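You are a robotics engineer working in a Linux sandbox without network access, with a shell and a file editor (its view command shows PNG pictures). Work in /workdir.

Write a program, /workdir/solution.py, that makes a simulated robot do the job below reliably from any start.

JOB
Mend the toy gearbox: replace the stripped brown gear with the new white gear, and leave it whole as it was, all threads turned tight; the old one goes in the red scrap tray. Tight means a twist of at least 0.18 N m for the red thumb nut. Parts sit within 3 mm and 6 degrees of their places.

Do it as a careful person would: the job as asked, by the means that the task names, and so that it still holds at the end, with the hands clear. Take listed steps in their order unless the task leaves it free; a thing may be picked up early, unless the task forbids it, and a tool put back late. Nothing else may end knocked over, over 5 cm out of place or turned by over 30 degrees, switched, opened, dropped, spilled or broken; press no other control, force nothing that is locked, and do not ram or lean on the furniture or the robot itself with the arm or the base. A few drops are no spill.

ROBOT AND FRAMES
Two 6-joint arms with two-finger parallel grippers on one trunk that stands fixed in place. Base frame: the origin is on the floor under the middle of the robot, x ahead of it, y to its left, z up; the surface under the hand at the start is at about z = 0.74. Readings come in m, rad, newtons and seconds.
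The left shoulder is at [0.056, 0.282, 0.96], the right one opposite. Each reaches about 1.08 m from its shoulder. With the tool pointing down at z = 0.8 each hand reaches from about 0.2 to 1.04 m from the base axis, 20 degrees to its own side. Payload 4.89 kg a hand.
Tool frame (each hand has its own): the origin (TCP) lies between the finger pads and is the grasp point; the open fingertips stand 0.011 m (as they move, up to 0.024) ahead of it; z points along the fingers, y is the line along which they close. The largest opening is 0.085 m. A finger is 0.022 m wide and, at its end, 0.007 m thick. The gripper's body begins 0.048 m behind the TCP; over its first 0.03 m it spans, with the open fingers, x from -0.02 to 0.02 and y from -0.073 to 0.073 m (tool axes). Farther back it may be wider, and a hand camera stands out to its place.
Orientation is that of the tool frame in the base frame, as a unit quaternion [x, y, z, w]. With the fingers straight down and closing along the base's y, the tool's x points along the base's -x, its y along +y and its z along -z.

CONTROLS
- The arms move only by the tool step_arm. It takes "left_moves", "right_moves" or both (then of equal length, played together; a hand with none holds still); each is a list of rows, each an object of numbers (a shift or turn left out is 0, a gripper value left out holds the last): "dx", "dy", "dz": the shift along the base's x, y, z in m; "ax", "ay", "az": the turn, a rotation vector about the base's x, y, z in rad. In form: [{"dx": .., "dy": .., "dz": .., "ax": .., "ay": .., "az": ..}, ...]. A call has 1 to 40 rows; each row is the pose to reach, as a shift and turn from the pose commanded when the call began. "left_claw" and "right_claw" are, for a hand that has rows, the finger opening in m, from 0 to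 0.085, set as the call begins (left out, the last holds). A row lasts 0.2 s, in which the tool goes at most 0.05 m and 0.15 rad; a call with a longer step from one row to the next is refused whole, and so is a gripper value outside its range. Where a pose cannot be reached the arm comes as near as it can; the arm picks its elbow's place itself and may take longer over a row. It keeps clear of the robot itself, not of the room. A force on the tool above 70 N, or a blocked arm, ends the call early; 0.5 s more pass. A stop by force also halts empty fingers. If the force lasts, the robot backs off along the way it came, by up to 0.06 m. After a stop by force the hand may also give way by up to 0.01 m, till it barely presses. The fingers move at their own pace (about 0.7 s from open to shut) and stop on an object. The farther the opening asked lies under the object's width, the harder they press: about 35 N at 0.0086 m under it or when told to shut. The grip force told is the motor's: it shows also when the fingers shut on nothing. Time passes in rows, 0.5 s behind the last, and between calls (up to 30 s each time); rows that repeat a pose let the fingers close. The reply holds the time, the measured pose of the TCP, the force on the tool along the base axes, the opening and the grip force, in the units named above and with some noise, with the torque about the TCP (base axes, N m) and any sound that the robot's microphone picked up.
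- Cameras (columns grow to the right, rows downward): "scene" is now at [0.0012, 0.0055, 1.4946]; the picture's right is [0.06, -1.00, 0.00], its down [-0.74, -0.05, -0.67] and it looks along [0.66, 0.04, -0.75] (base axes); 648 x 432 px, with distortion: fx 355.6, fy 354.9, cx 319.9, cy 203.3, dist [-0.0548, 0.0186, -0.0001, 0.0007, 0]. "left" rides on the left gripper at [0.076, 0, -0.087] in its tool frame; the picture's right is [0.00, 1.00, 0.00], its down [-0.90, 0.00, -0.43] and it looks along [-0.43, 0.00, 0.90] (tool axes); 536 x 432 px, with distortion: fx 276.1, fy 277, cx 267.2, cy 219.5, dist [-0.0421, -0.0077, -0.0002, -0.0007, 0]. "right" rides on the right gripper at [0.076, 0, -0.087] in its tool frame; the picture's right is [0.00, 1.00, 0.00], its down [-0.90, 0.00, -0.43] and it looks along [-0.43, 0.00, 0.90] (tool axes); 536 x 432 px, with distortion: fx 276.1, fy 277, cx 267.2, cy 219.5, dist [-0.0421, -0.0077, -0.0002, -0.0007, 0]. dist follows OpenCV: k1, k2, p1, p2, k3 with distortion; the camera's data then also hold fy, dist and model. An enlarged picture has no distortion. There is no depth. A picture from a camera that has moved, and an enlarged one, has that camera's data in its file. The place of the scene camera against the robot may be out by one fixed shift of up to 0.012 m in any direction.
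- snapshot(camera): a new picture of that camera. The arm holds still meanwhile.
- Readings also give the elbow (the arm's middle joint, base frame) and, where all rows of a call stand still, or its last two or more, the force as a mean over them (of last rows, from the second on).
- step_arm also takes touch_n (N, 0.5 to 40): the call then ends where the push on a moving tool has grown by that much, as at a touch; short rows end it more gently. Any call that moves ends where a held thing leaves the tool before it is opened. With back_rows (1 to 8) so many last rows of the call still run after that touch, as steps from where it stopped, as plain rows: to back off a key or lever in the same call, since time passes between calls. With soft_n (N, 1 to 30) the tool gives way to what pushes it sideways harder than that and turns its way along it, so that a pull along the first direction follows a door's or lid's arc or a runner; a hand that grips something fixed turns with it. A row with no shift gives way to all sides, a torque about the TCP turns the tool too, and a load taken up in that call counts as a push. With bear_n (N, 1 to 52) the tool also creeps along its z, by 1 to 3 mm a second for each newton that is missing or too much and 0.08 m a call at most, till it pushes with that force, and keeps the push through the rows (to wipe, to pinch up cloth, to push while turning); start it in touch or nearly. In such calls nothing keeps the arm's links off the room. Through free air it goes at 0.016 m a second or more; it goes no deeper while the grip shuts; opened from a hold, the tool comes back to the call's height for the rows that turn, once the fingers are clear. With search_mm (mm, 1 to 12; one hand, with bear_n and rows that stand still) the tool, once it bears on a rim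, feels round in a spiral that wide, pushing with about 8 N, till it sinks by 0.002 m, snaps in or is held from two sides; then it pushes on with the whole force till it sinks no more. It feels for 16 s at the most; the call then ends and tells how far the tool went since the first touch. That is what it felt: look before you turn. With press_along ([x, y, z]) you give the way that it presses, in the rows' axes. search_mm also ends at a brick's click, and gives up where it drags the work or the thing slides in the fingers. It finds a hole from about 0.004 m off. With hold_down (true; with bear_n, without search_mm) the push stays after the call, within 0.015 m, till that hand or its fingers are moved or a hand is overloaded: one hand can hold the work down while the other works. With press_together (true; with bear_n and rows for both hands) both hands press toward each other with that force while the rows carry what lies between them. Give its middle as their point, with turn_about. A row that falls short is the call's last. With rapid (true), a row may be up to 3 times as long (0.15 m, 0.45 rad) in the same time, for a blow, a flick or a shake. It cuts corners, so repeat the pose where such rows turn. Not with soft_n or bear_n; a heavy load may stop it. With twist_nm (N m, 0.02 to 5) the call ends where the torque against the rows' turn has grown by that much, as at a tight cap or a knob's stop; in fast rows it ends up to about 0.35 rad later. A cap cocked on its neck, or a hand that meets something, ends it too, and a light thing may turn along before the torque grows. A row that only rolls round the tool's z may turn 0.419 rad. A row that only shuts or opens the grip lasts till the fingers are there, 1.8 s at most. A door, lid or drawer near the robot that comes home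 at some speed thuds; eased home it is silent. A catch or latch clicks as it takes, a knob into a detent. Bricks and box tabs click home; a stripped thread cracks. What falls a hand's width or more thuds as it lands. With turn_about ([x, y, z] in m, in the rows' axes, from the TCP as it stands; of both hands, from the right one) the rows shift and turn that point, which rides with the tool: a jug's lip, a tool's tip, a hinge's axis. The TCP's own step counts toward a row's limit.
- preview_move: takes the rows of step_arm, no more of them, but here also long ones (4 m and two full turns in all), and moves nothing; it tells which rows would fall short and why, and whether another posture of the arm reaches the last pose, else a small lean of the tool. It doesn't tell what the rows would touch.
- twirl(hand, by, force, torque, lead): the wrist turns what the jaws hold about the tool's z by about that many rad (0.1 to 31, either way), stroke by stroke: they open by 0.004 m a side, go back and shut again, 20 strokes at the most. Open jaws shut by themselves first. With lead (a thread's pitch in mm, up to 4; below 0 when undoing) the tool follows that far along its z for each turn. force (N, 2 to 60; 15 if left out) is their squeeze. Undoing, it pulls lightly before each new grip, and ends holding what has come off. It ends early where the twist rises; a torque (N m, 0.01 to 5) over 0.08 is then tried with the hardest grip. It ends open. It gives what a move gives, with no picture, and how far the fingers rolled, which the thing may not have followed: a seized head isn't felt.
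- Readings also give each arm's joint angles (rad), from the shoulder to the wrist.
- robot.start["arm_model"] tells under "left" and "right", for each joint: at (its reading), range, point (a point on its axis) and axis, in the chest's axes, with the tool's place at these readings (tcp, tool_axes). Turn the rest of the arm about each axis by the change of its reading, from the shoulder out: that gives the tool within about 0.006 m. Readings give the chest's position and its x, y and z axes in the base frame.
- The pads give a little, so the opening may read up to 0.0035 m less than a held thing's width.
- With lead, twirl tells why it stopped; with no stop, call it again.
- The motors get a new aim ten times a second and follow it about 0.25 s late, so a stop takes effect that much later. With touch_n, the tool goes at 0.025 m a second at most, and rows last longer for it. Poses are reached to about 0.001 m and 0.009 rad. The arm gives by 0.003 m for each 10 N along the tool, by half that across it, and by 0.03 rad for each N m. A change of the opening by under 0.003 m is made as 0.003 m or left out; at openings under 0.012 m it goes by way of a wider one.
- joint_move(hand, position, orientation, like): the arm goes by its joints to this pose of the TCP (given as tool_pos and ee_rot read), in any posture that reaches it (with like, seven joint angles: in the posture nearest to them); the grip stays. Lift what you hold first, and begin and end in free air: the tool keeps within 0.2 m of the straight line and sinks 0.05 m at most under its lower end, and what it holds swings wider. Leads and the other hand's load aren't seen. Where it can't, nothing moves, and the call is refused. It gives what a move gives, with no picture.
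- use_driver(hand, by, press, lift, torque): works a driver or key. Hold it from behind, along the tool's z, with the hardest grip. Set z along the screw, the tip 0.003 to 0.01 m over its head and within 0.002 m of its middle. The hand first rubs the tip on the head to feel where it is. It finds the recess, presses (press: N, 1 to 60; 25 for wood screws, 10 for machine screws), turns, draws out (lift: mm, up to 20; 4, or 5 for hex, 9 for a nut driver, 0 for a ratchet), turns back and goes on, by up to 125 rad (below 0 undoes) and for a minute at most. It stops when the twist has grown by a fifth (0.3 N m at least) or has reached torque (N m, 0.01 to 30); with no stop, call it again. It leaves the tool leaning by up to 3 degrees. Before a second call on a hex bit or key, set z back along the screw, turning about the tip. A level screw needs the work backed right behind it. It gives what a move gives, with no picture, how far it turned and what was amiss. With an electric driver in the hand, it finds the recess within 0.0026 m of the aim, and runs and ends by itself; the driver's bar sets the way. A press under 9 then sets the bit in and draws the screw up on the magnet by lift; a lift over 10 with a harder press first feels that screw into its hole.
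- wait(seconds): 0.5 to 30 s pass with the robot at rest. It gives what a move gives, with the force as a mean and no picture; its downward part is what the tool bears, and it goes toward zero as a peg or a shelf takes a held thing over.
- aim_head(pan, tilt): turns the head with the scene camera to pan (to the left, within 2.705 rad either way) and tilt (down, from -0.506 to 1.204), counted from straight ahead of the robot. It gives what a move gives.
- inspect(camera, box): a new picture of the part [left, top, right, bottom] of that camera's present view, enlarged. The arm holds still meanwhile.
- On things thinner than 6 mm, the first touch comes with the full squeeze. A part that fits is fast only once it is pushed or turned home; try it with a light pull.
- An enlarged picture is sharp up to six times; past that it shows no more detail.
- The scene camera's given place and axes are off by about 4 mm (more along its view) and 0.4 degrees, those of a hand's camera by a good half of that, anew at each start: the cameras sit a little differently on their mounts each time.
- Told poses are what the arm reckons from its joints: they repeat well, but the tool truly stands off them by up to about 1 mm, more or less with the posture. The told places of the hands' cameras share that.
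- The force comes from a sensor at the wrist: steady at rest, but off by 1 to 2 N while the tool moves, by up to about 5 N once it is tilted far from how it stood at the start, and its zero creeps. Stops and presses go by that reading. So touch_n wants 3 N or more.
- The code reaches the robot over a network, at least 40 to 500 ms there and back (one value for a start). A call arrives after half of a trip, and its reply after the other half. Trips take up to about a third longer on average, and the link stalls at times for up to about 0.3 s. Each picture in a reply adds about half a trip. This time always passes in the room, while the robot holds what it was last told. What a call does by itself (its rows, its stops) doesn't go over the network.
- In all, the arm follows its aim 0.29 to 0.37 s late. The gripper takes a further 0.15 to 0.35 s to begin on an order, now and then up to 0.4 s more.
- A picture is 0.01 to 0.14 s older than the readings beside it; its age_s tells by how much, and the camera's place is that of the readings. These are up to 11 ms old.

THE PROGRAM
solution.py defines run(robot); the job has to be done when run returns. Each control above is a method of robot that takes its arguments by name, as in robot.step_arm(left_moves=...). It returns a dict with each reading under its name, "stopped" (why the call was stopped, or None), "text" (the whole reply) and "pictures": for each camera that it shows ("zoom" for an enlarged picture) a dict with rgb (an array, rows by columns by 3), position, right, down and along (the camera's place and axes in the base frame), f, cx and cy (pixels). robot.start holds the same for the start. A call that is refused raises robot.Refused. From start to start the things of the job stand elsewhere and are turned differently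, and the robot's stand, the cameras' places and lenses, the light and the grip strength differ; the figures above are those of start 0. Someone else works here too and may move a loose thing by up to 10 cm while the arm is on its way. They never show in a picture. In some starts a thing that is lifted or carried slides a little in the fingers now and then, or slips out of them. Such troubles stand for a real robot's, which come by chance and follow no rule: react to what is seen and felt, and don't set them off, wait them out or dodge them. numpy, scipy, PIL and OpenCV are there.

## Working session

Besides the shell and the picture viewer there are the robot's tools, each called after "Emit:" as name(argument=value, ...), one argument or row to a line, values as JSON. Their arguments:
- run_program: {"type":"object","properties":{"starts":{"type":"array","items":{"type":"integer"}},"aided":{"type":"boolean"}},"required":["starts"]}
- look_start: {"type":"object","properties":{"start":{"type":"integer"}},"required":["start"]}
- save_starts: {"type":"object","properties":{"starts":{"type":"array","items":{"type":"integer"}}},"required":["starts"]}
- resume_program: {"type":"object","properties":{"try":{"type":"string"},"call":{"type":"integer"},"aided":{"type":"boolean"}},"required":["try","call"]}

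Start 0 reads:
time: 0.0
left_tool_pos: [0.5792, 0.2728, 1.0911]
left_ee_rot: [0.0, 1.0, 0.0, 0.0]
left_contact_force: [0.0, 0.0, 0.0]
left_wrist_torque: [0.0, 0.0, 0.0]
left_grip_width: 0.0852
left_grasp_force: 0.0
left_joint angles: [0.024, 0.08, 0.0, 1.62, 1.698, 1.571, 0.026]
left_elbow: [0.0942, 0.4122, 1.3842]
right_tool_pos: [0.5308, -0.1825, 1.0359]
right_ee_rot: [0.001, 1.0, 0.0, 0.0]
right_contact_force: [0.0, 0.0, 0.0]
right_wrist_torque: [0.0, 0.0, 0.0]
right_grip_width: 0.0852
right_grasp_force: 0.1
right_joint angles: [0.211, 0.077, 0.0, 1.768, 1.845, 1.571, 0.211]
right_elbow: [0.0901, -0.406, 1.3839]
chest position: [0.0001, 0.0001, 0.9601]
chest axes: [[1.0, 0.0, 0.0], [0.0, 1.0, 0.0], [0.0, 0.0, 1.0]]
head pan, tilt: [0.063, 0.843]
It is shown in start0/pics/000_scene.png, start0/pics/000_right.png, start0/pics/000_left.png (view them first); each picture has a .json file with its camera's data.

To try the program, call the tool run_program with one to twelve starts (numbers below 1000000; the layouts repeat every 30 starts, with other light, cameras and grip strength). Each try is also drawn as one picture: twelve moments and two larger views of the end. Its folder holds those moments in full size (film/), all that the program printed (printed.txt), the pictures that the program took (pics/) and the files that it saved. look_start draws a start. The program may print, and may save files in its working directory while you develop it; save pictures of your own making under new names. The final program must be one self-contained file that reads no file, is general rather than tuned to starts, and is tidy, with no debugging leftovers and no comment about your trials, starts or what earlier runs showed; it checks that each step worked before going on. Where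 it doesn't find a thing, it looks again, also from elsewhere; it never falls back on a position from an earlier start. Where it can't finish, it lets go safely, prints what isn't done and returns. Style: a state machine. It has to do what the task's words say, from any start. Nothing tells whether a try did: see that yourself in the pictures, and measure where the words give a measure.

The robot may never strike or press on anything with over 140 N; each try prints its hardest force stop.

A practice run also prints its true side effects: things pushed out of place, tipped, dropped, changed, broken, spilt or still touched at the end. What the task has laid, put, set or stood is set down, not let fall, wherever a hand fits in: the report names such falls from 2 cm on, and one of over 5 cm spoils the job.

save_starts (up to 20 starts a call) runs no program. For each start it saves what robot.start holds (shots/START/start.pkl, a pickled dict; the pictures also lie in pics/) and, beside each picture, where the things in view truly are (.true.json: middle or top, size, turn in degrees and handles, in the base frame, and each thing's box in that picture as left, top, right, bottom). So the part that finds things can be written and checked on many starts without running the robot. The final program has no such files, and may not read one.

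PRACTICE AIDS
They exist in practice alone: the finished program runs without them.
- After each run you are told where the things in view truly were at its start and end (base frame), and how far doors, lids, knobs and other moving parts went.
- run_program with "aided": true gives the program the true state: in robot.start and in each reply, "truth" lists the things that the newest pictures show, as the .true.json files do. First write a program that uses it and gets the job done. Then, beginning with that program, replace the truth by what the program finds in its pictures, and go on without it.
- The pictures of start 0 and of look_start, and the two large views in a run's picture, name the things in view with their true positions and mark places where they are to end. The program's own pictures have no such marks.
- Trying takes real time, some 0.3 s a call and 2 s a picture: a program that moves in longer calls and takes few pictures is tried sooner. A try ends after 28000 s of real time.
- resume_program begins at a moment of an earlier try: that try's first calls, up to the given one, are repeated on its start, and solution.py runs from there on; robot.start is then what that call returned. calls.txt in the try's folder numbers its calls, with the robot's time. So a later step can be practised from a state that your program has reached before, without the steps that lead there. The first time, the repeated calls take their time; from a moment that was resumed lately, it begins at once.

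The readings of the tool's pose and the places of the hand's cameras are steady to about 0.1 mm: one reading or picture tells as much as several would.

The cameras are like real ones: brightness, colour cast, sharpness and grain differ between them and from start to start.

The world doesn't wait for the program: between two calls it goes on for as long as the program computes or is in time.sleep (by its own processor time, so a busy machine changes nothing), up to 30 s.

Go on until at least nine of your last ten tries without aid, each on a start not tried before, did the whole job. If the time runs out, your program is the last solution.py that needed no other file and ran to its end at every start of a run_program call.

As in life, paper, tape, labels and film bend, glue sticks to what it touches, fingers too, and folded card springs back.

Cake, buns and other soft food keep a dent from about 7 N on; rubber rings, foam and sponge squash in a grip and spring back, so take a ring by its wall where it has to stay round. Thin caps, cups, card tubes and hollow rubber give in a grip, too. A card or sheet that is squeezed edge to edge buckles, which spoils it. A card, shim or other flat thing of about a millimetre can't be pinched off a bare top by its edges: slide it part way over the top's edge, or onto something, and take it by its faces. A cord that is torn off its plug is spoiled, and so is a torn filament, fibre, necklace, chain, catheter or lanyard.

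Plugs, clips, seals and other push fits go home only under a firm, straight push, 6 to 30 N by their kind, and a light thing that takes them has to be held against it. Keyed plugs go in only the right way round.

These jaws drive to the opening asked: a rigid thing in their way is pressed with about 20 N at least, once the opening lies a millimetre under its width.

```bash
cd /workdir; ls -laR . | head -50; for f in start0/pics/*.json; do echo $f; cat $f; echo; done; nproc; free -g; python3 --version
```

```text
.:
total 16
drwxr-xr-x  4 agent agent 4096 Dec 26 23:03 .
drwxr-xr-x 22 root  root  4096 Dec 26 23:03 ..
drwxr-xr-x  2 agent agent 4096 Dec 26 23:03 pics
drwxr-xr-x  3 agent agent 4096 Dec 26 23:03 start0

./pics:
total 8
drwxr-xr-x 2 agent agent 4096 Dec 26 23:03 .
drwxr-xr-x 4 agent agent 4096 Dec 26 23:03 ..

./start0:
total 12
drwxr-xr-x 3 agent agent 4096 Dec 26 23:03 .
drwxr-xr-x 4 agent agent 4096 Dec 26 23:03 ..
drwxr-xr-x 2 agent agent 4096 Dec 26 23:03 pics

./start0/pics:
total 904
drwxr-xr-x 2 agent agent   4096 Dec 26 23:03 .
drwxr-xr-x 3 agent agent   4096 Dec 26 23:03 ..
-rw-r--r-- 1 agent agent    272 Jan  1  1970 000_left.json
-rw-r--r-- 1 agent agent 246572 Jan  1  1970 000_left.png
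-rw-r--r-- 1 agent agent    273 Jan  1  1970 000_right.json
-rw-r--r-- 1 agent agent 286093 Jan  1  1970 000_right.png
-rw-r--r-- 1 agent agent    275 Jan  1  1970 000_scene.json
-rw-r--r-- 1 agent agent 366011 Jan  1  1970 000_scene.png
start0/pics/000_left.json
{"position": [0.5023, 0.2718, 1.178], "right": [0.0, 1.0, 0.0006], "down": [0.9033, -0.0003, 0.4291], "along": [0.4291, 0.0005, -0.9033], "f": 276.1, "cx": 267.2, "cy": 219.5, "fy": 277.0, "dist": [-0.0421, -0.0077, -0.0002, -0.0007, 0], "model": "radial", "age_s": 0.041}
start0/pics/000_right.json
{"position": [0.4549, -0.1815, 1.1228], "right": [0.0017, 1.0, 0.0008], "down": [0.903, -0.0019, 0.4296], "along": [0.4296, -0.0, -0.903], "f": 276.1, "cx": 267.2, "cy": 219.5, "fy": 277.0, "dist": [-0.0421, -0.0077, -0.0002, -0.0007, 0], "model": "radial", "age_s": 0.017}
start0/pics/000_scene.json
{"position": [0.0012, 0.0055, 1.4946], "right": [0.0629, -0.998, 0.0], "down": [-0.7446, -0.047, -0.6659], "along": [0.6645, 0.0419, -0.7461], "f": 355.6, "cx": 319.9, "cy": 203.3, "fy": 354.9, "dist": [-0.0548, 0.0186, -0.0001, 0.0007, 0], "model": "radial", "age_s": 0.035}
2
               total        used        free      shared  buff/cache   available
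Mem:               3           0           3           0           0           3
Swap:              0           0           0
Python 3.13.15
```

View /workdir/start0/pics/000_scene.png

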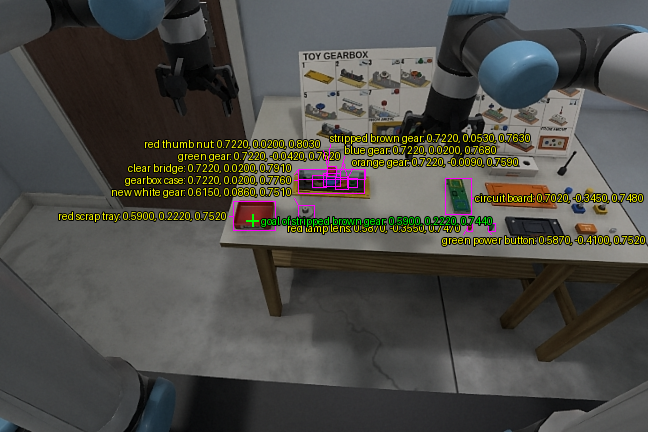

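View /workdir/start0/pics/000_right.png

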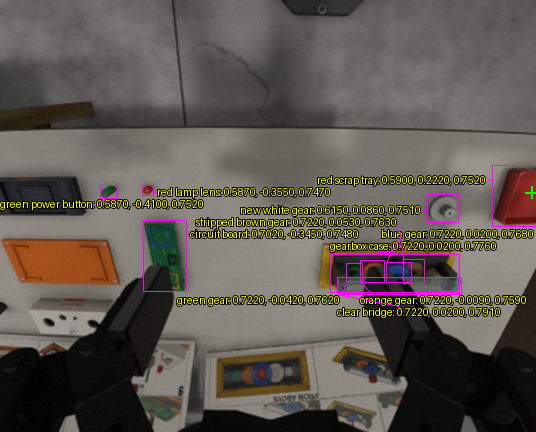

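View /workdir/start0/pics/000_left.png

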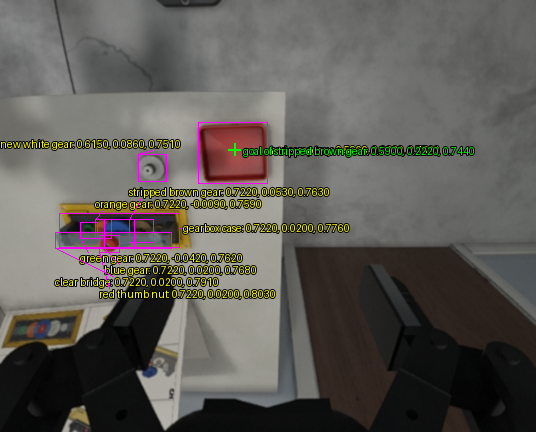

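Emit:
save_starts(
  starts=[0,1,2,3,4,5,6,7,8,9,10,11,12,13,14],
)

```text
shots/0: start.pkl, pics/000_scene.true.json, pics/000_right.true.json, pics/000_left.true.json
shots/1: start.pkl, pics/000_scene.true.json, pics/000_right.true.json, pics/000_left.true.json
shots/2: start.pkl, pics/000_scene.true.json, pics/000_right.true.json, pics/000_left.true.json
shots/3: start.pkl, pics/000_scene.true.json, pics/000_right.true.json, pics/000_left.true.json
shots/4: start.pkl, pics/000_scene.true.json, pics/000_right.true.json, pics/000_left.true.json
shots/5: start.pkl, pics/000_scene.true.json, pics/000_right.true.json, pics/000_left.true.json
shots/6: start.pkl, pics/000_scene.true.json, pics/000_right.true.json, pics/000_left.true.json
shots/7: start.pkl, pics/000_scene.true.json, pics/000_right.true.json, pics/000_left.true.json
shots/8: start.pkl, pics/000_scene.true.json, pics/000_right.true.json, pics/000_left.true.json
shots/9: start.pkl, pics/000_scene.true.json, pics/000_right.true.json, pics/000_left.true.json
shots/10: start.pkl, pics/000_scene.true.json, pics/000_right.true.json, pics/000_left.true.json
shots/11: start.pkl, pics/000_scene.true.json, pics/000_right.true.json, pics/000_left.true.json
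shots/12: start.pkl, pics/000_scene.true.json, pics/000_right.true.json, pics/000_left.true.json
shots/13: start.pkl, pics/000_scene.true.json, pics/000_right.true.json, pics/000_left.true.json
shots/14: start.pkl, pics/000_scene.true.json, pics/000_right.true.json, pics/000_left.true.json
```

Emit:
look_start(
  start=1,
)

```text
time: 0.0
left_tool_pos: [0.6326, 0.1936, 1.007]
left_ee_rot: [0.0, 1.0, 0.0, 0.0]
left_contact_force: [0.0, 0.0, 0.0]
left_wrist_torque: [0.0, 0.0, 0.0]
left_grip_width: 0.0852
left_grasp_force: 0.0
left_joint angles: [0.157, 0.304, 0.0, 1.571, 1.873, 1.571, 0.157]
left_elbow: [0.1841, 0.3931, 1.3659]
right_tool_pos: [0.6471, -0.434, 1.0275]
right_ee_rot: [0.0, 1.0, 0.0, 0.0]
right_contact_force: [0.0, 0.0, 0.0]
right_wrist_torque: [0.0, 0.0, 0.0]
right_grip_width: 0.0852
right_grasp_force: 0.0
right_joint angles: [-0.253, 0.223, 0.0, 1.618, 1.841, 1.571, -0.253]
right_elbow: [0.1532, -0.437, 1.3741]
chest position: [0.0, -0.0001, 0.96]
chest axes: [[1.0, 0.0, 0.0], [0.0, 1.0, 0.0], [0.0, 0.0, 1.0]]
head pan, tilt: [-0.209, 0.6]
pictures: runs/002_start1/pics/000_scene.png, runs/002_start1/pics/000_right.png, runs/002_start1/pics/000_left.png
```

```bash
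cd /workdir; cat shots/0/pics/000_scene.true.json; echo; python3 -c "
import pickle
d=pickle.load(open('shots/0/start.pkl','rb'))
for k,v in d.items():
    if k=='pictures':
        for c,p in v.items():
            print(c,{a:(b if a!='rgb' else b.shape) for a,b in p.items()})
    else: print(k,':',v)
"
```

```text
{"time_s": 0.0, "things": [{"name": "gearbox case", "centre": [0.722, 0.02, 0.776], "size": [0.188, 0.056, 0.061], "yaw": -90.0, "tilt": 0, "foot_top_z": [0.746, 0.807], "box": [298, 169, 364, 193]}, {"name": "new white gear", "centre": [0.615, 0.086, 0.751], "size": [0.042, 0.042, 0.022], "yaw": 137.0, "tilt": 0, "foot_top_z": [0.74, 0.762], "box": [298, 205, 314, 219]}, {"name": "orange gear", "centre": [0.722, -0.009, 0.759], "size": [0.04, 0.04, 0.014], "yaw": -90.0, "tilt": 0, "foot_top_z": [0.752, 0.766], "box": [335, 177, 348, 189]}, {"name": "green gear", "centre": [0.722, -0.042, 0.762], "size": [0.025, 0.025, 0.02], "yaw": -90.0, "tilt": 0, "foot_top_z": [0.752, 0.772], "box": [347, 178, 357, 187]}, {"name": "blue gear", "centre": [0.722, 0.02, 0.768], "size": [0.05, 0.05, 0.033], "yaw": -90.0, "tilt": 0, "foot_top_z": [0.752, 0.785], "box": [323, 173, 340, 186]}, {"name": "clear bridge", "centre": [0.722, 0.02, 0.791], "size": [0.188, 0.022, 0.01], "yaw": -90.0, "tilt": 0, "foot_top_z": [0.786, 0.796], "box": [298, 169, 365, 179]}, {"name": "red thumb nut", "centre": [0.722, 0.02, 0.803], "size": [0.026, 0.026, 0.014], "yaw": -90.0, "tilt": 0, "foot_top_z": [0.796, 0.81], "box": [327, 166, 336, 176]}, {"name": "stripped brown gear", "centre": [0.722, 0.053, 0.763], "size": [0.042, 0.042, 0.022], "yaw": -90.0, "tilt": 0, "foot_top_z": [0.752, 0.774], "box": [312, 175, 326, 187]}, {"name": "scrap tray", "top": [0.59, 0.222, 0.744], "size": [0.094, 0.079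], "yaw": -88.0}, {"name": "red lamp lens", "centre": [0.587, -0.355, 0.747], "size": [0.012, 0.012, 0.014], "yaw": -90.0, "tilt": 0, "foot_top_z": [0.74, 0.753], "box": [467, 224, 472, 231]}, {"name": "red scrap tray", "centre": [0.59, 0.222, 0.752], "size": [0.1, 0.085, 0.024], "yaw": -88.0, "tilt": 0, "foot_top_z": [0.74, 0.764], "box": [233, 201, 275, 230]}, {"name": "green power button", "centre": [0.587, -0.41, 0.752], "size": [0.012, 0.012, 0.025], "yaw": -90.0, "tilt": 0, "foot_top_z": [0.74, 0.765], "box": [488, 223, 495, 231]}, {"name": "circuit board", "centre": [0.702, -0.345, 0.748], "size": [0.128, 0.046, 0.016], "yaw": 0.0, "tilt": 0, "foot_top_z": [0.74, 0.756], "box": [445, 178, 471, 214]}]}
stopped : None
text : time: 0.0
left_tool_pos: [0.5792, 0.2728, 1.0911]
left_ee_rot: [0.0, 1.0, 0.0, 0.0]
left_contact_force: [0.0, 0.0, 0.0]
left_wrist_torque: [0.0, 0.0, 0.0]
left_grip_width: 0.0852
left_grasp_force: 0.0
left_joint angles: [0.024, 0.08, 0.0, 1.62, 1.698, 1.571, 0.026]
left_elbow: [0.0942, 0.4122, 1.3842]
right_tool_pos: [0.5308, -0.1825, 1.0359]
right_ee_rot: [0.001, 1.0, 0.0, 0.0]
right_contact_force: [0.0, 0.0, 0.0]
right_wrist_torque: [0.0, 0.0, 0.0]
right_grip_width: 0.0852
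right_grasp_force: 0.1
right_joint angles: [0.211, 0.077, 0.0, 1.768, 1.845, 1.571, 0.211]
right_elbow: [0.0901, -0.406, 1.3839]
chest position: [0.0001, 0.0001, 0.9601]
chest axes: [[1.0, 0.0, 0.0], [0.0, 1.0, 0.0], [0.0, 0.0, 1.0]]
head pan, tilt: [0.063, 0.843]
time : 0.0
left_tool_pos : [0.5792, 0.2728, 1.0911]
left_ee_rot : [0.0, 1.0, 0.0, 0.0]
left_contact_force : [0.0, 0.0, 0.0]
left_wrist_torque : [0.0, 0.0, 0.0]
left_grip_width : 0.0852
left_grasp_force : 0.0
left_joint angles : [0.024, 0.08, 0.0, 1.62, 1.698, 1.571, 0.026]
left_elbow : [0.0942, 0.4122, 1.3842]
right_tool_pos : [0.5308, -0.1825, 1.0359]
right_ee_rot : [0.001, 1.0, 0.0, 0.0]
right_contact_force : [0.0, 0.0, 0.0]
right_wrist_torque : [0.0, 0.0, 0.0]
right_grip_width : 0.0852
right_grasp_force : 0.1
right_joint angles : [0.211, 0.077, 0.0, 1.768, 1.845, 1.571, 0.211]
right_elbow : [0.0901, -0.406, 1.3839]
chest position : [0.0001, 0.0001, 0.9601]
chest axes : [[1.0, 0.0, 0.0], [0.0, 1.0, 0.0], [0.0, 0.0, 1.0]]
head pan, tilt : [0.063, 0.843]
scene {'position': array([1.2000e-03, 5.5000e-03, 1.4946e+00]), 'right': array([ 0.0629, -0.998 ,  0.    ]), 'down': array([-0.7446, -0.047 , -0.6659]), 'along': array([ 0.6645,  0.0419, -0.7461]), 'f': 355.6, 'cx': 319.9, 'cy': 203.3, 'fy': 354.9, 'dist': array([-0.0548,  0.0186, -0.0001,  0.0007,  0.    ]), 'model': 'radial', 'age_s': 0.035, 'rgb': (432, 648, 3)}
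right {'position': array([ 0.4549, -0.1815,  1.1228]), 'right': array([1.7e-03, 1.0e+00, 8.0e-04]), 'down': array([ 0.903 , -0.0019,  0.4296]), 'along': array([ 0.4296, -0.    , -0.903 ]), 'f': 276.1, 'cx': 267.2, 'cy': 219.5, 'fy': 277.0, 'dist': array([-0.0421, -0.0077, -0.0002, -0.0007,  0.    ]), 'model': 'radial', 'age_s': 0.017, 'rgb': (432, 536, 3)}
left {'position': array([0.5023, 0.2718, 1.178 ]), 'right': array([0.e+00, 1.e+00, 6.e-04]), 'down': array([ 9.033e-01, -3.000e-04,  4.291e-01]), 'along': array([ 4.291e-01,  5.000e-04, -9.033e-01]), 'f': 276.1, 'cx': 267.2, 'cy': 219.5, 'fy': 277.0, 'dist': array([-0.0421, -0.0077, -0.0002, -0.0007,  0.    ]), 'model': 'radial', 'age_s': 0.041, 'rgb': (432, 536, 3)}
arm_model : {'left': {'at': [0.02513, 0.08029, 0.0, 1.61932, 1.6989, 1.57027, 0.02583], 'range': [[-2.96706, 2.96706], [-1.65806, 1.95477], [0.0, 0.0], [0.03491, 2.86234], [-1.15192, 4.76475], [-2.96706, 2.96706], [-3.05433, 3.05433]], 'point': [[0.06, 0.42, 0.0], [0.0565, 0.282, 0.0], [0.0565, 0.282, 0.0], [0.0939, 0.4121, 0.4236], [0.4825, 0.4024, 0.3733], [0.4793, 0.2754, 0.3733], [0.5792, 0.2729, 0.2732]], 'axis': [[0.0, 0.0, -1.0], [0.0251, 0.9997, 0.0], [0.0, 0.0, 0.0], [0.0251, 0.9997, 0.0], [-0.0251, -0.9997, 0.0], [0.9997, -0.0251, -0.0007], [0.0007, 0.0005, 1.0]], 'slides': [False, False, False, False, False, False, False], 'tcp': [0.5791, 0.2728, 0.1312], 'tool_axes': [[-1.0, -0.0007, 0.0007], [-0.0007, 1.0, -0.0005], [-0.0007, -0.0005, -1.0]]}, 'right': {'at': [0.21049, 0.07645, 0.0, 1.76784, 1.84429, 1.57097, 0.21136], 'range': [[-2.96706, 2.96706], [-1.65806, 1.95477], [0.0, 0.0], [0.03491, 2.86234], [-1.15192, 4.76475], [-2.96706, 2.96706], [-3.05433, 3.05433]], 'point': [[0.06, -0.42, 0.0], [0.0312, -0.285, 0.0], [0.0312, -0.285, 0.0], [0.0903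, -0.4064, 0.4238], [0.4594, -0.3275, 0.3178], [0.4329, -0.2033, 0.3178], [0.5307, -0.1825, 0.2178]], 'axis': [[0.0, 0.0, 1.0], [-0.2089, 0.9779, 0.0], [0.0, 0.0, 0.0], [-0.2089, 0.9779, 0.0], [0.2089, -0.9779, 0.0], [-0.9779, -0.2089, 0.0001], [-0.0001, -0.0003, -1.0]], 'slides': [False, False, False, False, False, False, False], 'tcp': [0.5307, -0.1825, 0.0758], 'tool_axes': [[-1.0, 0.001, 0.0001], [0.001, 1.0, -0.0003], [-0.0001, -0.0003, -1.0]]}}
```

View /workdir/runs/002_start1/pics/000_scene.png

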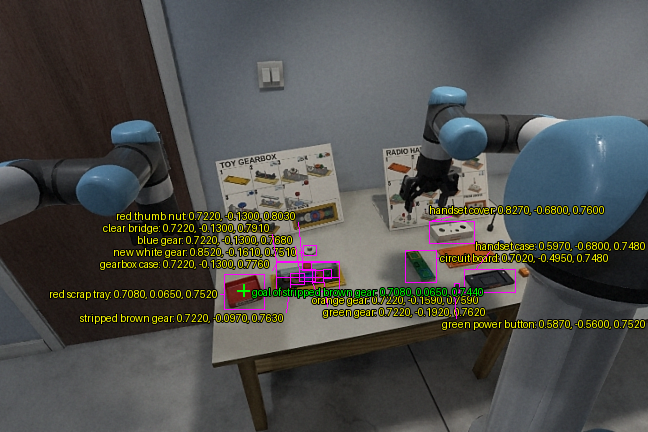

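Emit:
save_starts(
  starts=[15,16,17,18,19,20,21,22,23,24,25,26,27,28,29],
)

```text
shots/15: start.pkl, pics/000_scene.true.json, pics/000_right.true.json, pics/000_left.true.json
shots/16: start.pkl, pics/000_scene.true.json, pics/000_right.true.json, pics/000_left.true.json
shots/17: start.pkl, pics/000_scene.true.json, pics/000_right.true.json, pics/000_left.true.json
shots/18: start.pkl, pics/000_scene.true.json, pics/000_right.true.json, pics/000_left.true.json
shots/19: start.pkl, pics/000_scene.true.json, pics/000_right.true.json, pics/000_left.true.json
shots/20: start.pkl, pics/000_scene.true.json, pics/000_right.true.json, pics/000_left.true.json
shots/21: start.pkl, pics/000_scene.true.json, pics/000_right.true.json, pics/000_left.true.json
shots/22: start.pkl, pics/000_scene.true.json, pics/000_right.true.json, pics/000_left.true.json
shots/23: start.pkl, pics/000_scene.true.json, pics/000_right.true.json, pics/000_left.true.json
shots/24: start.pkl, pics/000_scene.true.json, pics/000_right.true.json, pics/000_left.true.json
shots/25: start.pkl, pics/000_scene.true.json, pics/000_right.true.json, pics/000_left.true.json
shots/26: start.pkl, pics/000_scene.true.json, pics/000_right.true.json, pics/000_left.true.json
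shots/27: start.pkl, pics/000_scene.true.json, pics/000_right.true.json, pics/000_left.true.json
shots/28: start.pkl, pics/000_scene.true.json, pics/000_right.true.json, pics/000_left.true.json
shots/29: start.pkl, pics/000_scene.true.json, pics/000_right.true.json, pics/000_left.true.json
```

```bash
cd /workdir; cat > tab.py <<'E'
import json,pickle,glob
allnames={}
for s in range(30):
    T={}
    for c in ['scene','left','right']:
        for t in json.load(open(f'shots/{s}/pics/000_{c}.true.json'))['things']:
            T[t['name']]=t; allnames[t['name']]=t
    d=pickle.load(open(f'shots/{s}/start.pkl','rb'))
    def f(n):
        t=T.get(n)
        if not t: return '---'
        return '%.3f %.3f %.3f y%4.0f'%(*t['centre'],t['yaw'])
    print(s,'case',f('gearbox case'),'| brown',f('stripped brown gear'),'| white',f('new white gear'),'| tray',f('red scrap tray'),'| L',d['left_tool_pos'],'R',d['right_tool_pos'],d['head pan, tilt'])
for n,t in allnames.items(): print(t)
E
python3 tab.py
```

```text
0 case 0.722 0.020 0.776 y -90 | brown 0.722 0.053 0.763 y -90 | white 0.615 0.086 0.751 y 137 | tray 0.590 0.222 0.752 y -88 | L [0.5792, 0.2728, 1.0911] R [0.5308, -0.1825, 1.0359] [0.063, 0.843]
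1 case 0.722 -0.130 0.776 y -90 | brown 0.722 -0.097 0.763 y -90 | white 0.852 -0.161 0.751 y  -9 | tray 0.708 0.065 0.752 y -80 | L [0.6326, 0.1936, 1.007] R [0.6471, -0.434, 1.0275] [-0.209, 0.6]
2 case 0.772 0.020 0.776 y -90 | brown 0.772 0.053 0.763 y -90 | white 0.727 -0.169 0.751 y-167 | tray 0.671 0.210 0.752 y -68 | L [0.6194, 0.2859, 1.0197] R [0.6562, -0.2843, 0.9883] [0.005, 0.805]
3 case 0.722 -0.130 0.776 y -90 | brown 0.722 -0.096 0.763 y -90 | white 0.642 -0.178 0.751 y  13 | tray 0.604 0.020 0.752 y -87 | L [0.551, 0.1017, 0.9887] R [0.5487, -0.4125, 1.0119] [-0.133, 0.843]
4 case 0.672 -0.130 0.776 y -90 | brown 0.672 -0.096 0.763 y -90 | white 0.762 -0.187 0.751 y-118 | tray 0.537 -0.009 0.752 y -62 | L [0.5544, 0.0821, 1.0724] R [0.5553, -0.3408, 0.9982] [-0.023, 0.897]
5 case 0.872 -0.030 0.776 y -90 | brown 0.872 0.004 0.763 y -90 | white 0.806 -0.238 0.751 y-180 | tray --- | L [0.5127, 0.2263, 1.0416] R [0.6745, -0.3259, 1.0883] [-0.024, 0.717]
6 case 0.722 -0.130 0.776 y -90 | brown 0.722 -0.096 0.763 y -90 | white 0.813 -0.142 0.751 y  97 | tray 0.603 -0.013 0.752 y-119 | L [0.541, 0.1463, 1.0649] R [0.5528, -0.3544, 1.0273] [-0.084, 0.838]
7 case 0.822 -0.130 0.776 y -90 | brown 0.822 -0.096 0.763 y -90 | white 0.757 -0.325 0.751 y -96 | tray 0.704 -0.024 0.752 y-117 | L [0.538, 0.1576, 1.0414] R [0.5636, -0.3522, 1.0633] [-0.136, 0.794]
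8 case 0.772 -0.080 0.776 y -90 | brown 0.772 -0.046 0.763 y -90 | white 0.676 -0.313 0.751 y-125 | tray 0.628 0.018 0.752 y -87 | L [0.5326, 0.1741, 1.0591] R [0.5274, -0.3392, 1.007] [-0.25, 0.843]
9 case 0.722 -0.130 0.776 y -90 | brown 0.722 -0.097 0.763 y -90 | white 0.727 0.041 0.751 y 163 | tray 0.601 -0.191 0.752 y  84 | L [0.6402, 0.0881, 0.9974] R [0.5992, -0.4443, 1.07] [-0.054, 0.831]
10 case 0.772 -0.130 0.776 y -90 | brown 0.772 -0.096 0.763 y -90 | white 0.635 -0.227 0.751 y -58 | tray 0.629 -0.013 0.752 y -98 | L [0.5465, 0.1247, 1.0223] R [0.5455, -0.3448, 1.0013] [-0.29, 0.867]
11 case 0.872 -0.130 0.776 y -90 | brown 0.872 -0.097 0.763 y -90 | white 0.962 -0.179 0.751 y   9 | tray 0.770 0.069 0.752 y -81 | L [0.5457, 0.127, 1.0809] R [0.562, -0.2876, 1.0018] [0.045, 0.761]
12 case 0.672 -0.130 0.776 y -90 | brown 0.672 -0.096 0.763 y -90 | white 0.775 -0.194 0.751 y -62 | tray 0.643 0.055 0.752 y -94 | L [0.5326, 0.1752, 1.0209] R [0.6597, -0.355, 1.082] [-0.091, 0.831]
13 case 0.772 -0.130 0.776 y -90 | brown 0.772 -0.097 0.763 y -90 | white 0.693 -0.073 0.751 y 100 | tray 0.684 0.058 0.752 y -84 | L [0.6105, 0.15, 1.051] R [0.4966, -0.2596, 1.0566] [0.04, 0.831]
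14 case 0.722 -0.130 0.776 y -90 | brown 0.722 -0.096 0.763 y -90 | white 0.829 0.029 0.751 y-180 | tray 0.655 0.043 0.752 y -66 | L [0.6626, 0.134, 1.0119] R [0.5656, -0.3868, 1.0635] [-0.119, 0.834]
15 case 0.672 -0.080 0.776 y -90 | brown 0.672 -0.047 0.763 y -90 | white 0.559 -0.302 0.751 y -16 | tray 0.569 0.110 0.752 y-103 | L [0.62, 0.1899, 1.0788] R [0.5182, -0.2133, 1.0465] [-0.204, 0.885]
16 case 0.672 -0.130 0.776 y -90 | brown 0.672 -0.096 0.763 y -90 | white 0.654 -0.302 0.751 y 176 | tray 0.690 0.077 0.752 y -84 | L [0.5347, 0.1692, 1.0799] R [0.6226, -0.4482, 1.0529] [-0.195, 0.84]
17 case 0.822 -0.080 0.776 y -90 | brown 0.822 -0.046 0.763 y -90 | white 0.796 -0.262 0.751 y 102 | tray 0.711 0.058 0.752 y -90 | L [0.5691, 0.2388, 1.0392] R [0.5619, -0.3448, 1.0548] [-0.19, 0.75]
18 case 0.772 -0.080 0.776 y -90 | brown 0.772 -0.047 0.763 y -90 | white 0.699 -0.264 0.751 y  97 | tray 0.657 -0.005 0.752 y  61 | L [0.5393, 0.1516, 1.0729] R [0.568, -0.3742, 0.9886] [-0.103, 0.808]
19 case 0.872 -0.030 0.776 y -90 | brown 0.872 0.003 0.763 y -90 | white 0.713 -0.047 0.751 y-150 | tray 0.782 0.174 0.752 y -78 | L [0.6733, 0.2138, 1.0476] R [0.6313, -0.2432, 0.9904] [-0.049, 0.585]
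20 case 0.672 -0.130 0.776 y -90 | brown 0.672 -0.097 0.763 y -90 | white 0.577 -0.295 0.751 y -10 | tray 0.530 0.068 0.752 y -90 | L [0.6525, 0.2282, 0.9901] R [0.6374, -0.4141, 1.0805] [-0.269, 0.787]
21 case 0.722 -0.130 0.776 y -90 | brown 0.722 -0.097 0.763 y -90 | white 0.635 -0.259 0.751 y 124 | tray 0.590 0.055 0.752 y-104 | L [0.6623, 0.2305, 1.0736] R [0.5619, -0.2803, 1.0645] [-0.148, 0.841]
22 case 0.722 -0.030 0.776 y -90 | brown 0.722 0.003 0.763 y -90 | white 0.602 -0.060 0.751 y  54 | tray 0.602 0.061 0.752 y -88 | L [0.651, 0.2707, 1.0849] R [0.5647, -0.2178, 1.0405] [-0.276, 0.826]
23 case 0.772 -0.080 0.776 y -90 | brown 0.772 -0.047 0.763 y -90 | white 0.860 -0.134 0.751 y-173 | tray 0.641 0.061 0.752 y-106 | L [0.6067, 0.1839, 1.0059] R [0.5328, -0.2657, 0.9882] [-0.059, 0.805]
24 case 0.772 -0.030 0.776 y -90 | brown 0.772 0.003 0.763 y -90 | white 0.874 -0.133 0.751 y -53 | tray 0.623 0.100 0.752 y -87 | L [0.6856, 0.2984, 0.9829] R [0.6797, -0.2449, 1.0532] [-0.223, 0.721]
25 case 0.772 -0.130 0.776 y -90 | brown 0.772 -0.097 0.763 y -90 | white 0.881 0.007 0.751 y  46 | tray 0.641 -0.194 0.752 y  -2 | L [0.6535, 0.1866, 1.026] R [0.6618, -0.4087, 0.9958] [-0.398, 0.761]
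26 case 0.722 -0.030 0.776 y -90 | brown 0.722 0.003 0.763 y -90 | white 0.704 -0.264 0.751 y 142 | tray 0.587 -0.040 0.752 y -90 | L [0.7223, 0.2955, 0.9881] R [0.6375, -0.2496, 0.9936] [-0.202, 0.859]
27 case 0.672 -0.180 0.776 y -90 | brown 0.672 -0.146 0.763 y -90 | white 0.650 -0.008 0.751 y -24 | tray 0.546 0.009 0.752 y-102 | L [0.5548, 0.0788, 1.0484] R [0.485, -0.3769, 1.0477] [-0.175, 0.869]
28 case 0.672 -0.030 0.776 y -90 | brown 0.672 0.003 0.763 y -90 | white 0.515 -0.013 0.751 y  72 | tray 0.553 0.141 0.752 y -99 | L [0.6091, 0.247, 1.0001] R [0.6116, -0.2505, 1.0811] [-0.033, 0.881]
29 case 0.822 -0.180 0.776 y -90 | brown 0.822 -0.146 0.763 y -90 | white 0.728 -0.304 0.751 y -88 | tray 0.702 -0.080 0.752 y-121 | L [0.5923, 0.062, 0.9956] R [0.5243, -0.4036, 1.0119] [-0.162, 0.77]
{'name': 'gearbox case', 'centre': [0.822, -0.18, 0.776], 'size': [0.188, 0.056, 0.061], 'yaw': -90.0, 'tilt': 0, 'foot_top_z': [0.746, 0.807], 'box': [340, 312, 463, 352]}
{'name': 'new white gear', 'centre': [0.728, -0.304, 0.751], 'size': [0.042, 0.042, 0.022], 'yaw': -88.0, 'tilt': 0, 'foot_top_z': [0.74, 0.762], 'box': [317, 270, 345, 295]}
{'name': 'orange gear', 'centre': [0.822, -0.208, 0.759], 'size': [0.04, 0.04, 0.014], 'yaw': -90.0, 'tilt': 0, 'foot_top_z': [0.752, 0.766], 'box': [369, 324, 379, 340]}
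{'name': 'green gear', 'centre': [0.822, -0.241, 0.762], 'size': [0.025, 0.025, 0.02], 'yaw': -90.0, 'tilt': 0, 'foot_top_z': [0.752, 0.772], 'box': [355, 323, 371, 341]}
{'name': 'blue gear', 'centre': [0.822, -0.18, 0.768], 'size': [0.05, 0.05, 0.033], 'yaw': -90.0, 'tilt': 0, 'foot_top_z': [0.752, 0.785]}
{'name': 'clear bridge', 'centre': [0.822, -0.18, 0.791], 'size': [0.188, 0.022, 0.01], 'yaw': -90.0, 'tilt': 0, 'foot_top_z': [0.786, 0.796], 'box': [348, 340, 386, 355]}
{'name': 'red thumb nut', 'centre': [0.822, -0.18, 0.803], 'size': [0.026, 0.026, 0.014], 'yaw': -90.0, 'tilt': 0, 'foot_top_z': [0.796, 0.81]}
{'name': 'stripped brown gear', 'centre': [0.822, -0.146, 0.763], 'size': [0.042, 0.042, 0.022], 'yaw': -90.0, 'tilt': 0, 'foot_top_z': [0.752, 0.774]}
{'name': 'scrap tray', 'top': [0.702, -0.08, 0.744], 'size': [0.094, 0.079], 'yaw': -121.0}
{'name': 'red lamp lens', 'centre': [0.687, -0.555, 0.747], 'size': [0.012, 0.012, 0.014], 'yaw': -90.0, 'tilt': 0, 'foot_top_z': [0.74, 0.753], 'box': [164, 256, 174, 266]}
{'name': 'red scrap tray', 'centre': [0.702, -0.08, 0.752], 'size': [0.1, 0.085, 0.024], 'yaw': -121.0, 'tilt': 0, 'foot_top_z': [0.74, 0.764], 'box': [432, 235, 518, 306]}
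{'name': 'green power button', 'centre': [0.687, -0.61, 0.752], 'size': [0.012, 0.012, 0.025], 'yaw': -90.0, 'tilt': 0, 'foot_top_z': [0.74, 0.765], 'box': [124, 256, 139, 271]}
{'name': 'circuit board', 'centre': [0.802, -0.545, 0.748], 'size': [0.128, 0.046, 0.016], 'yaw': 0.0, 'tilt': 0, 'foot_top_z': [0.74, 0.756], 'box': [169, 286, 204, 347]}
{'name': 'handset case', 'centre': [0.597, -0.58, 0.748], 'size': [0.14, 0.058, 0.016], 'yaw': -90.0, 'tilt': 0, 'foot_top_z': [0.74, 0.756], 'box': [-21, 100, 57, 155]}
{'name': 'handset cover', 'centre': [0.827, -0.58, 0.76], 'size': [0.14, 0.058, 0.04], 'yaw': -90.0, 'tilt': 0, 'foot_top_z': [0.74, 0.78], 'box': [-9, 264, 103, 311]}
{'name': 'gearbox leaflet', 'centre': [0.891, -0.103, 0.873], 'size': [0.42, 0.193, 0.265], 'yaw': -73.0, 'tilt': 0, 'foot_top_z': [0.74, 1.005], 'box': [224, 220, 540, 457]}
```

```bash
cd /workdir; mkdir -p my; python3 -c "
import pickle,numpy as np
from PIL import Image
for k in range(2):
    ims=[]
    for s in range(k*15,k*15+15):
        d=pickle.load(open(f'shots/{s}/start.pkl','rb'))
        ims.append(d['pictures']['scene']['rgb'])
    rows=[np.hstack(ims[i*3:i*3+3]) for i in range(5)]
    Image.fromarray(np.vstack(rows)).save(f'my/scenes{k}.png')
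"
```

```text
(no output)
```

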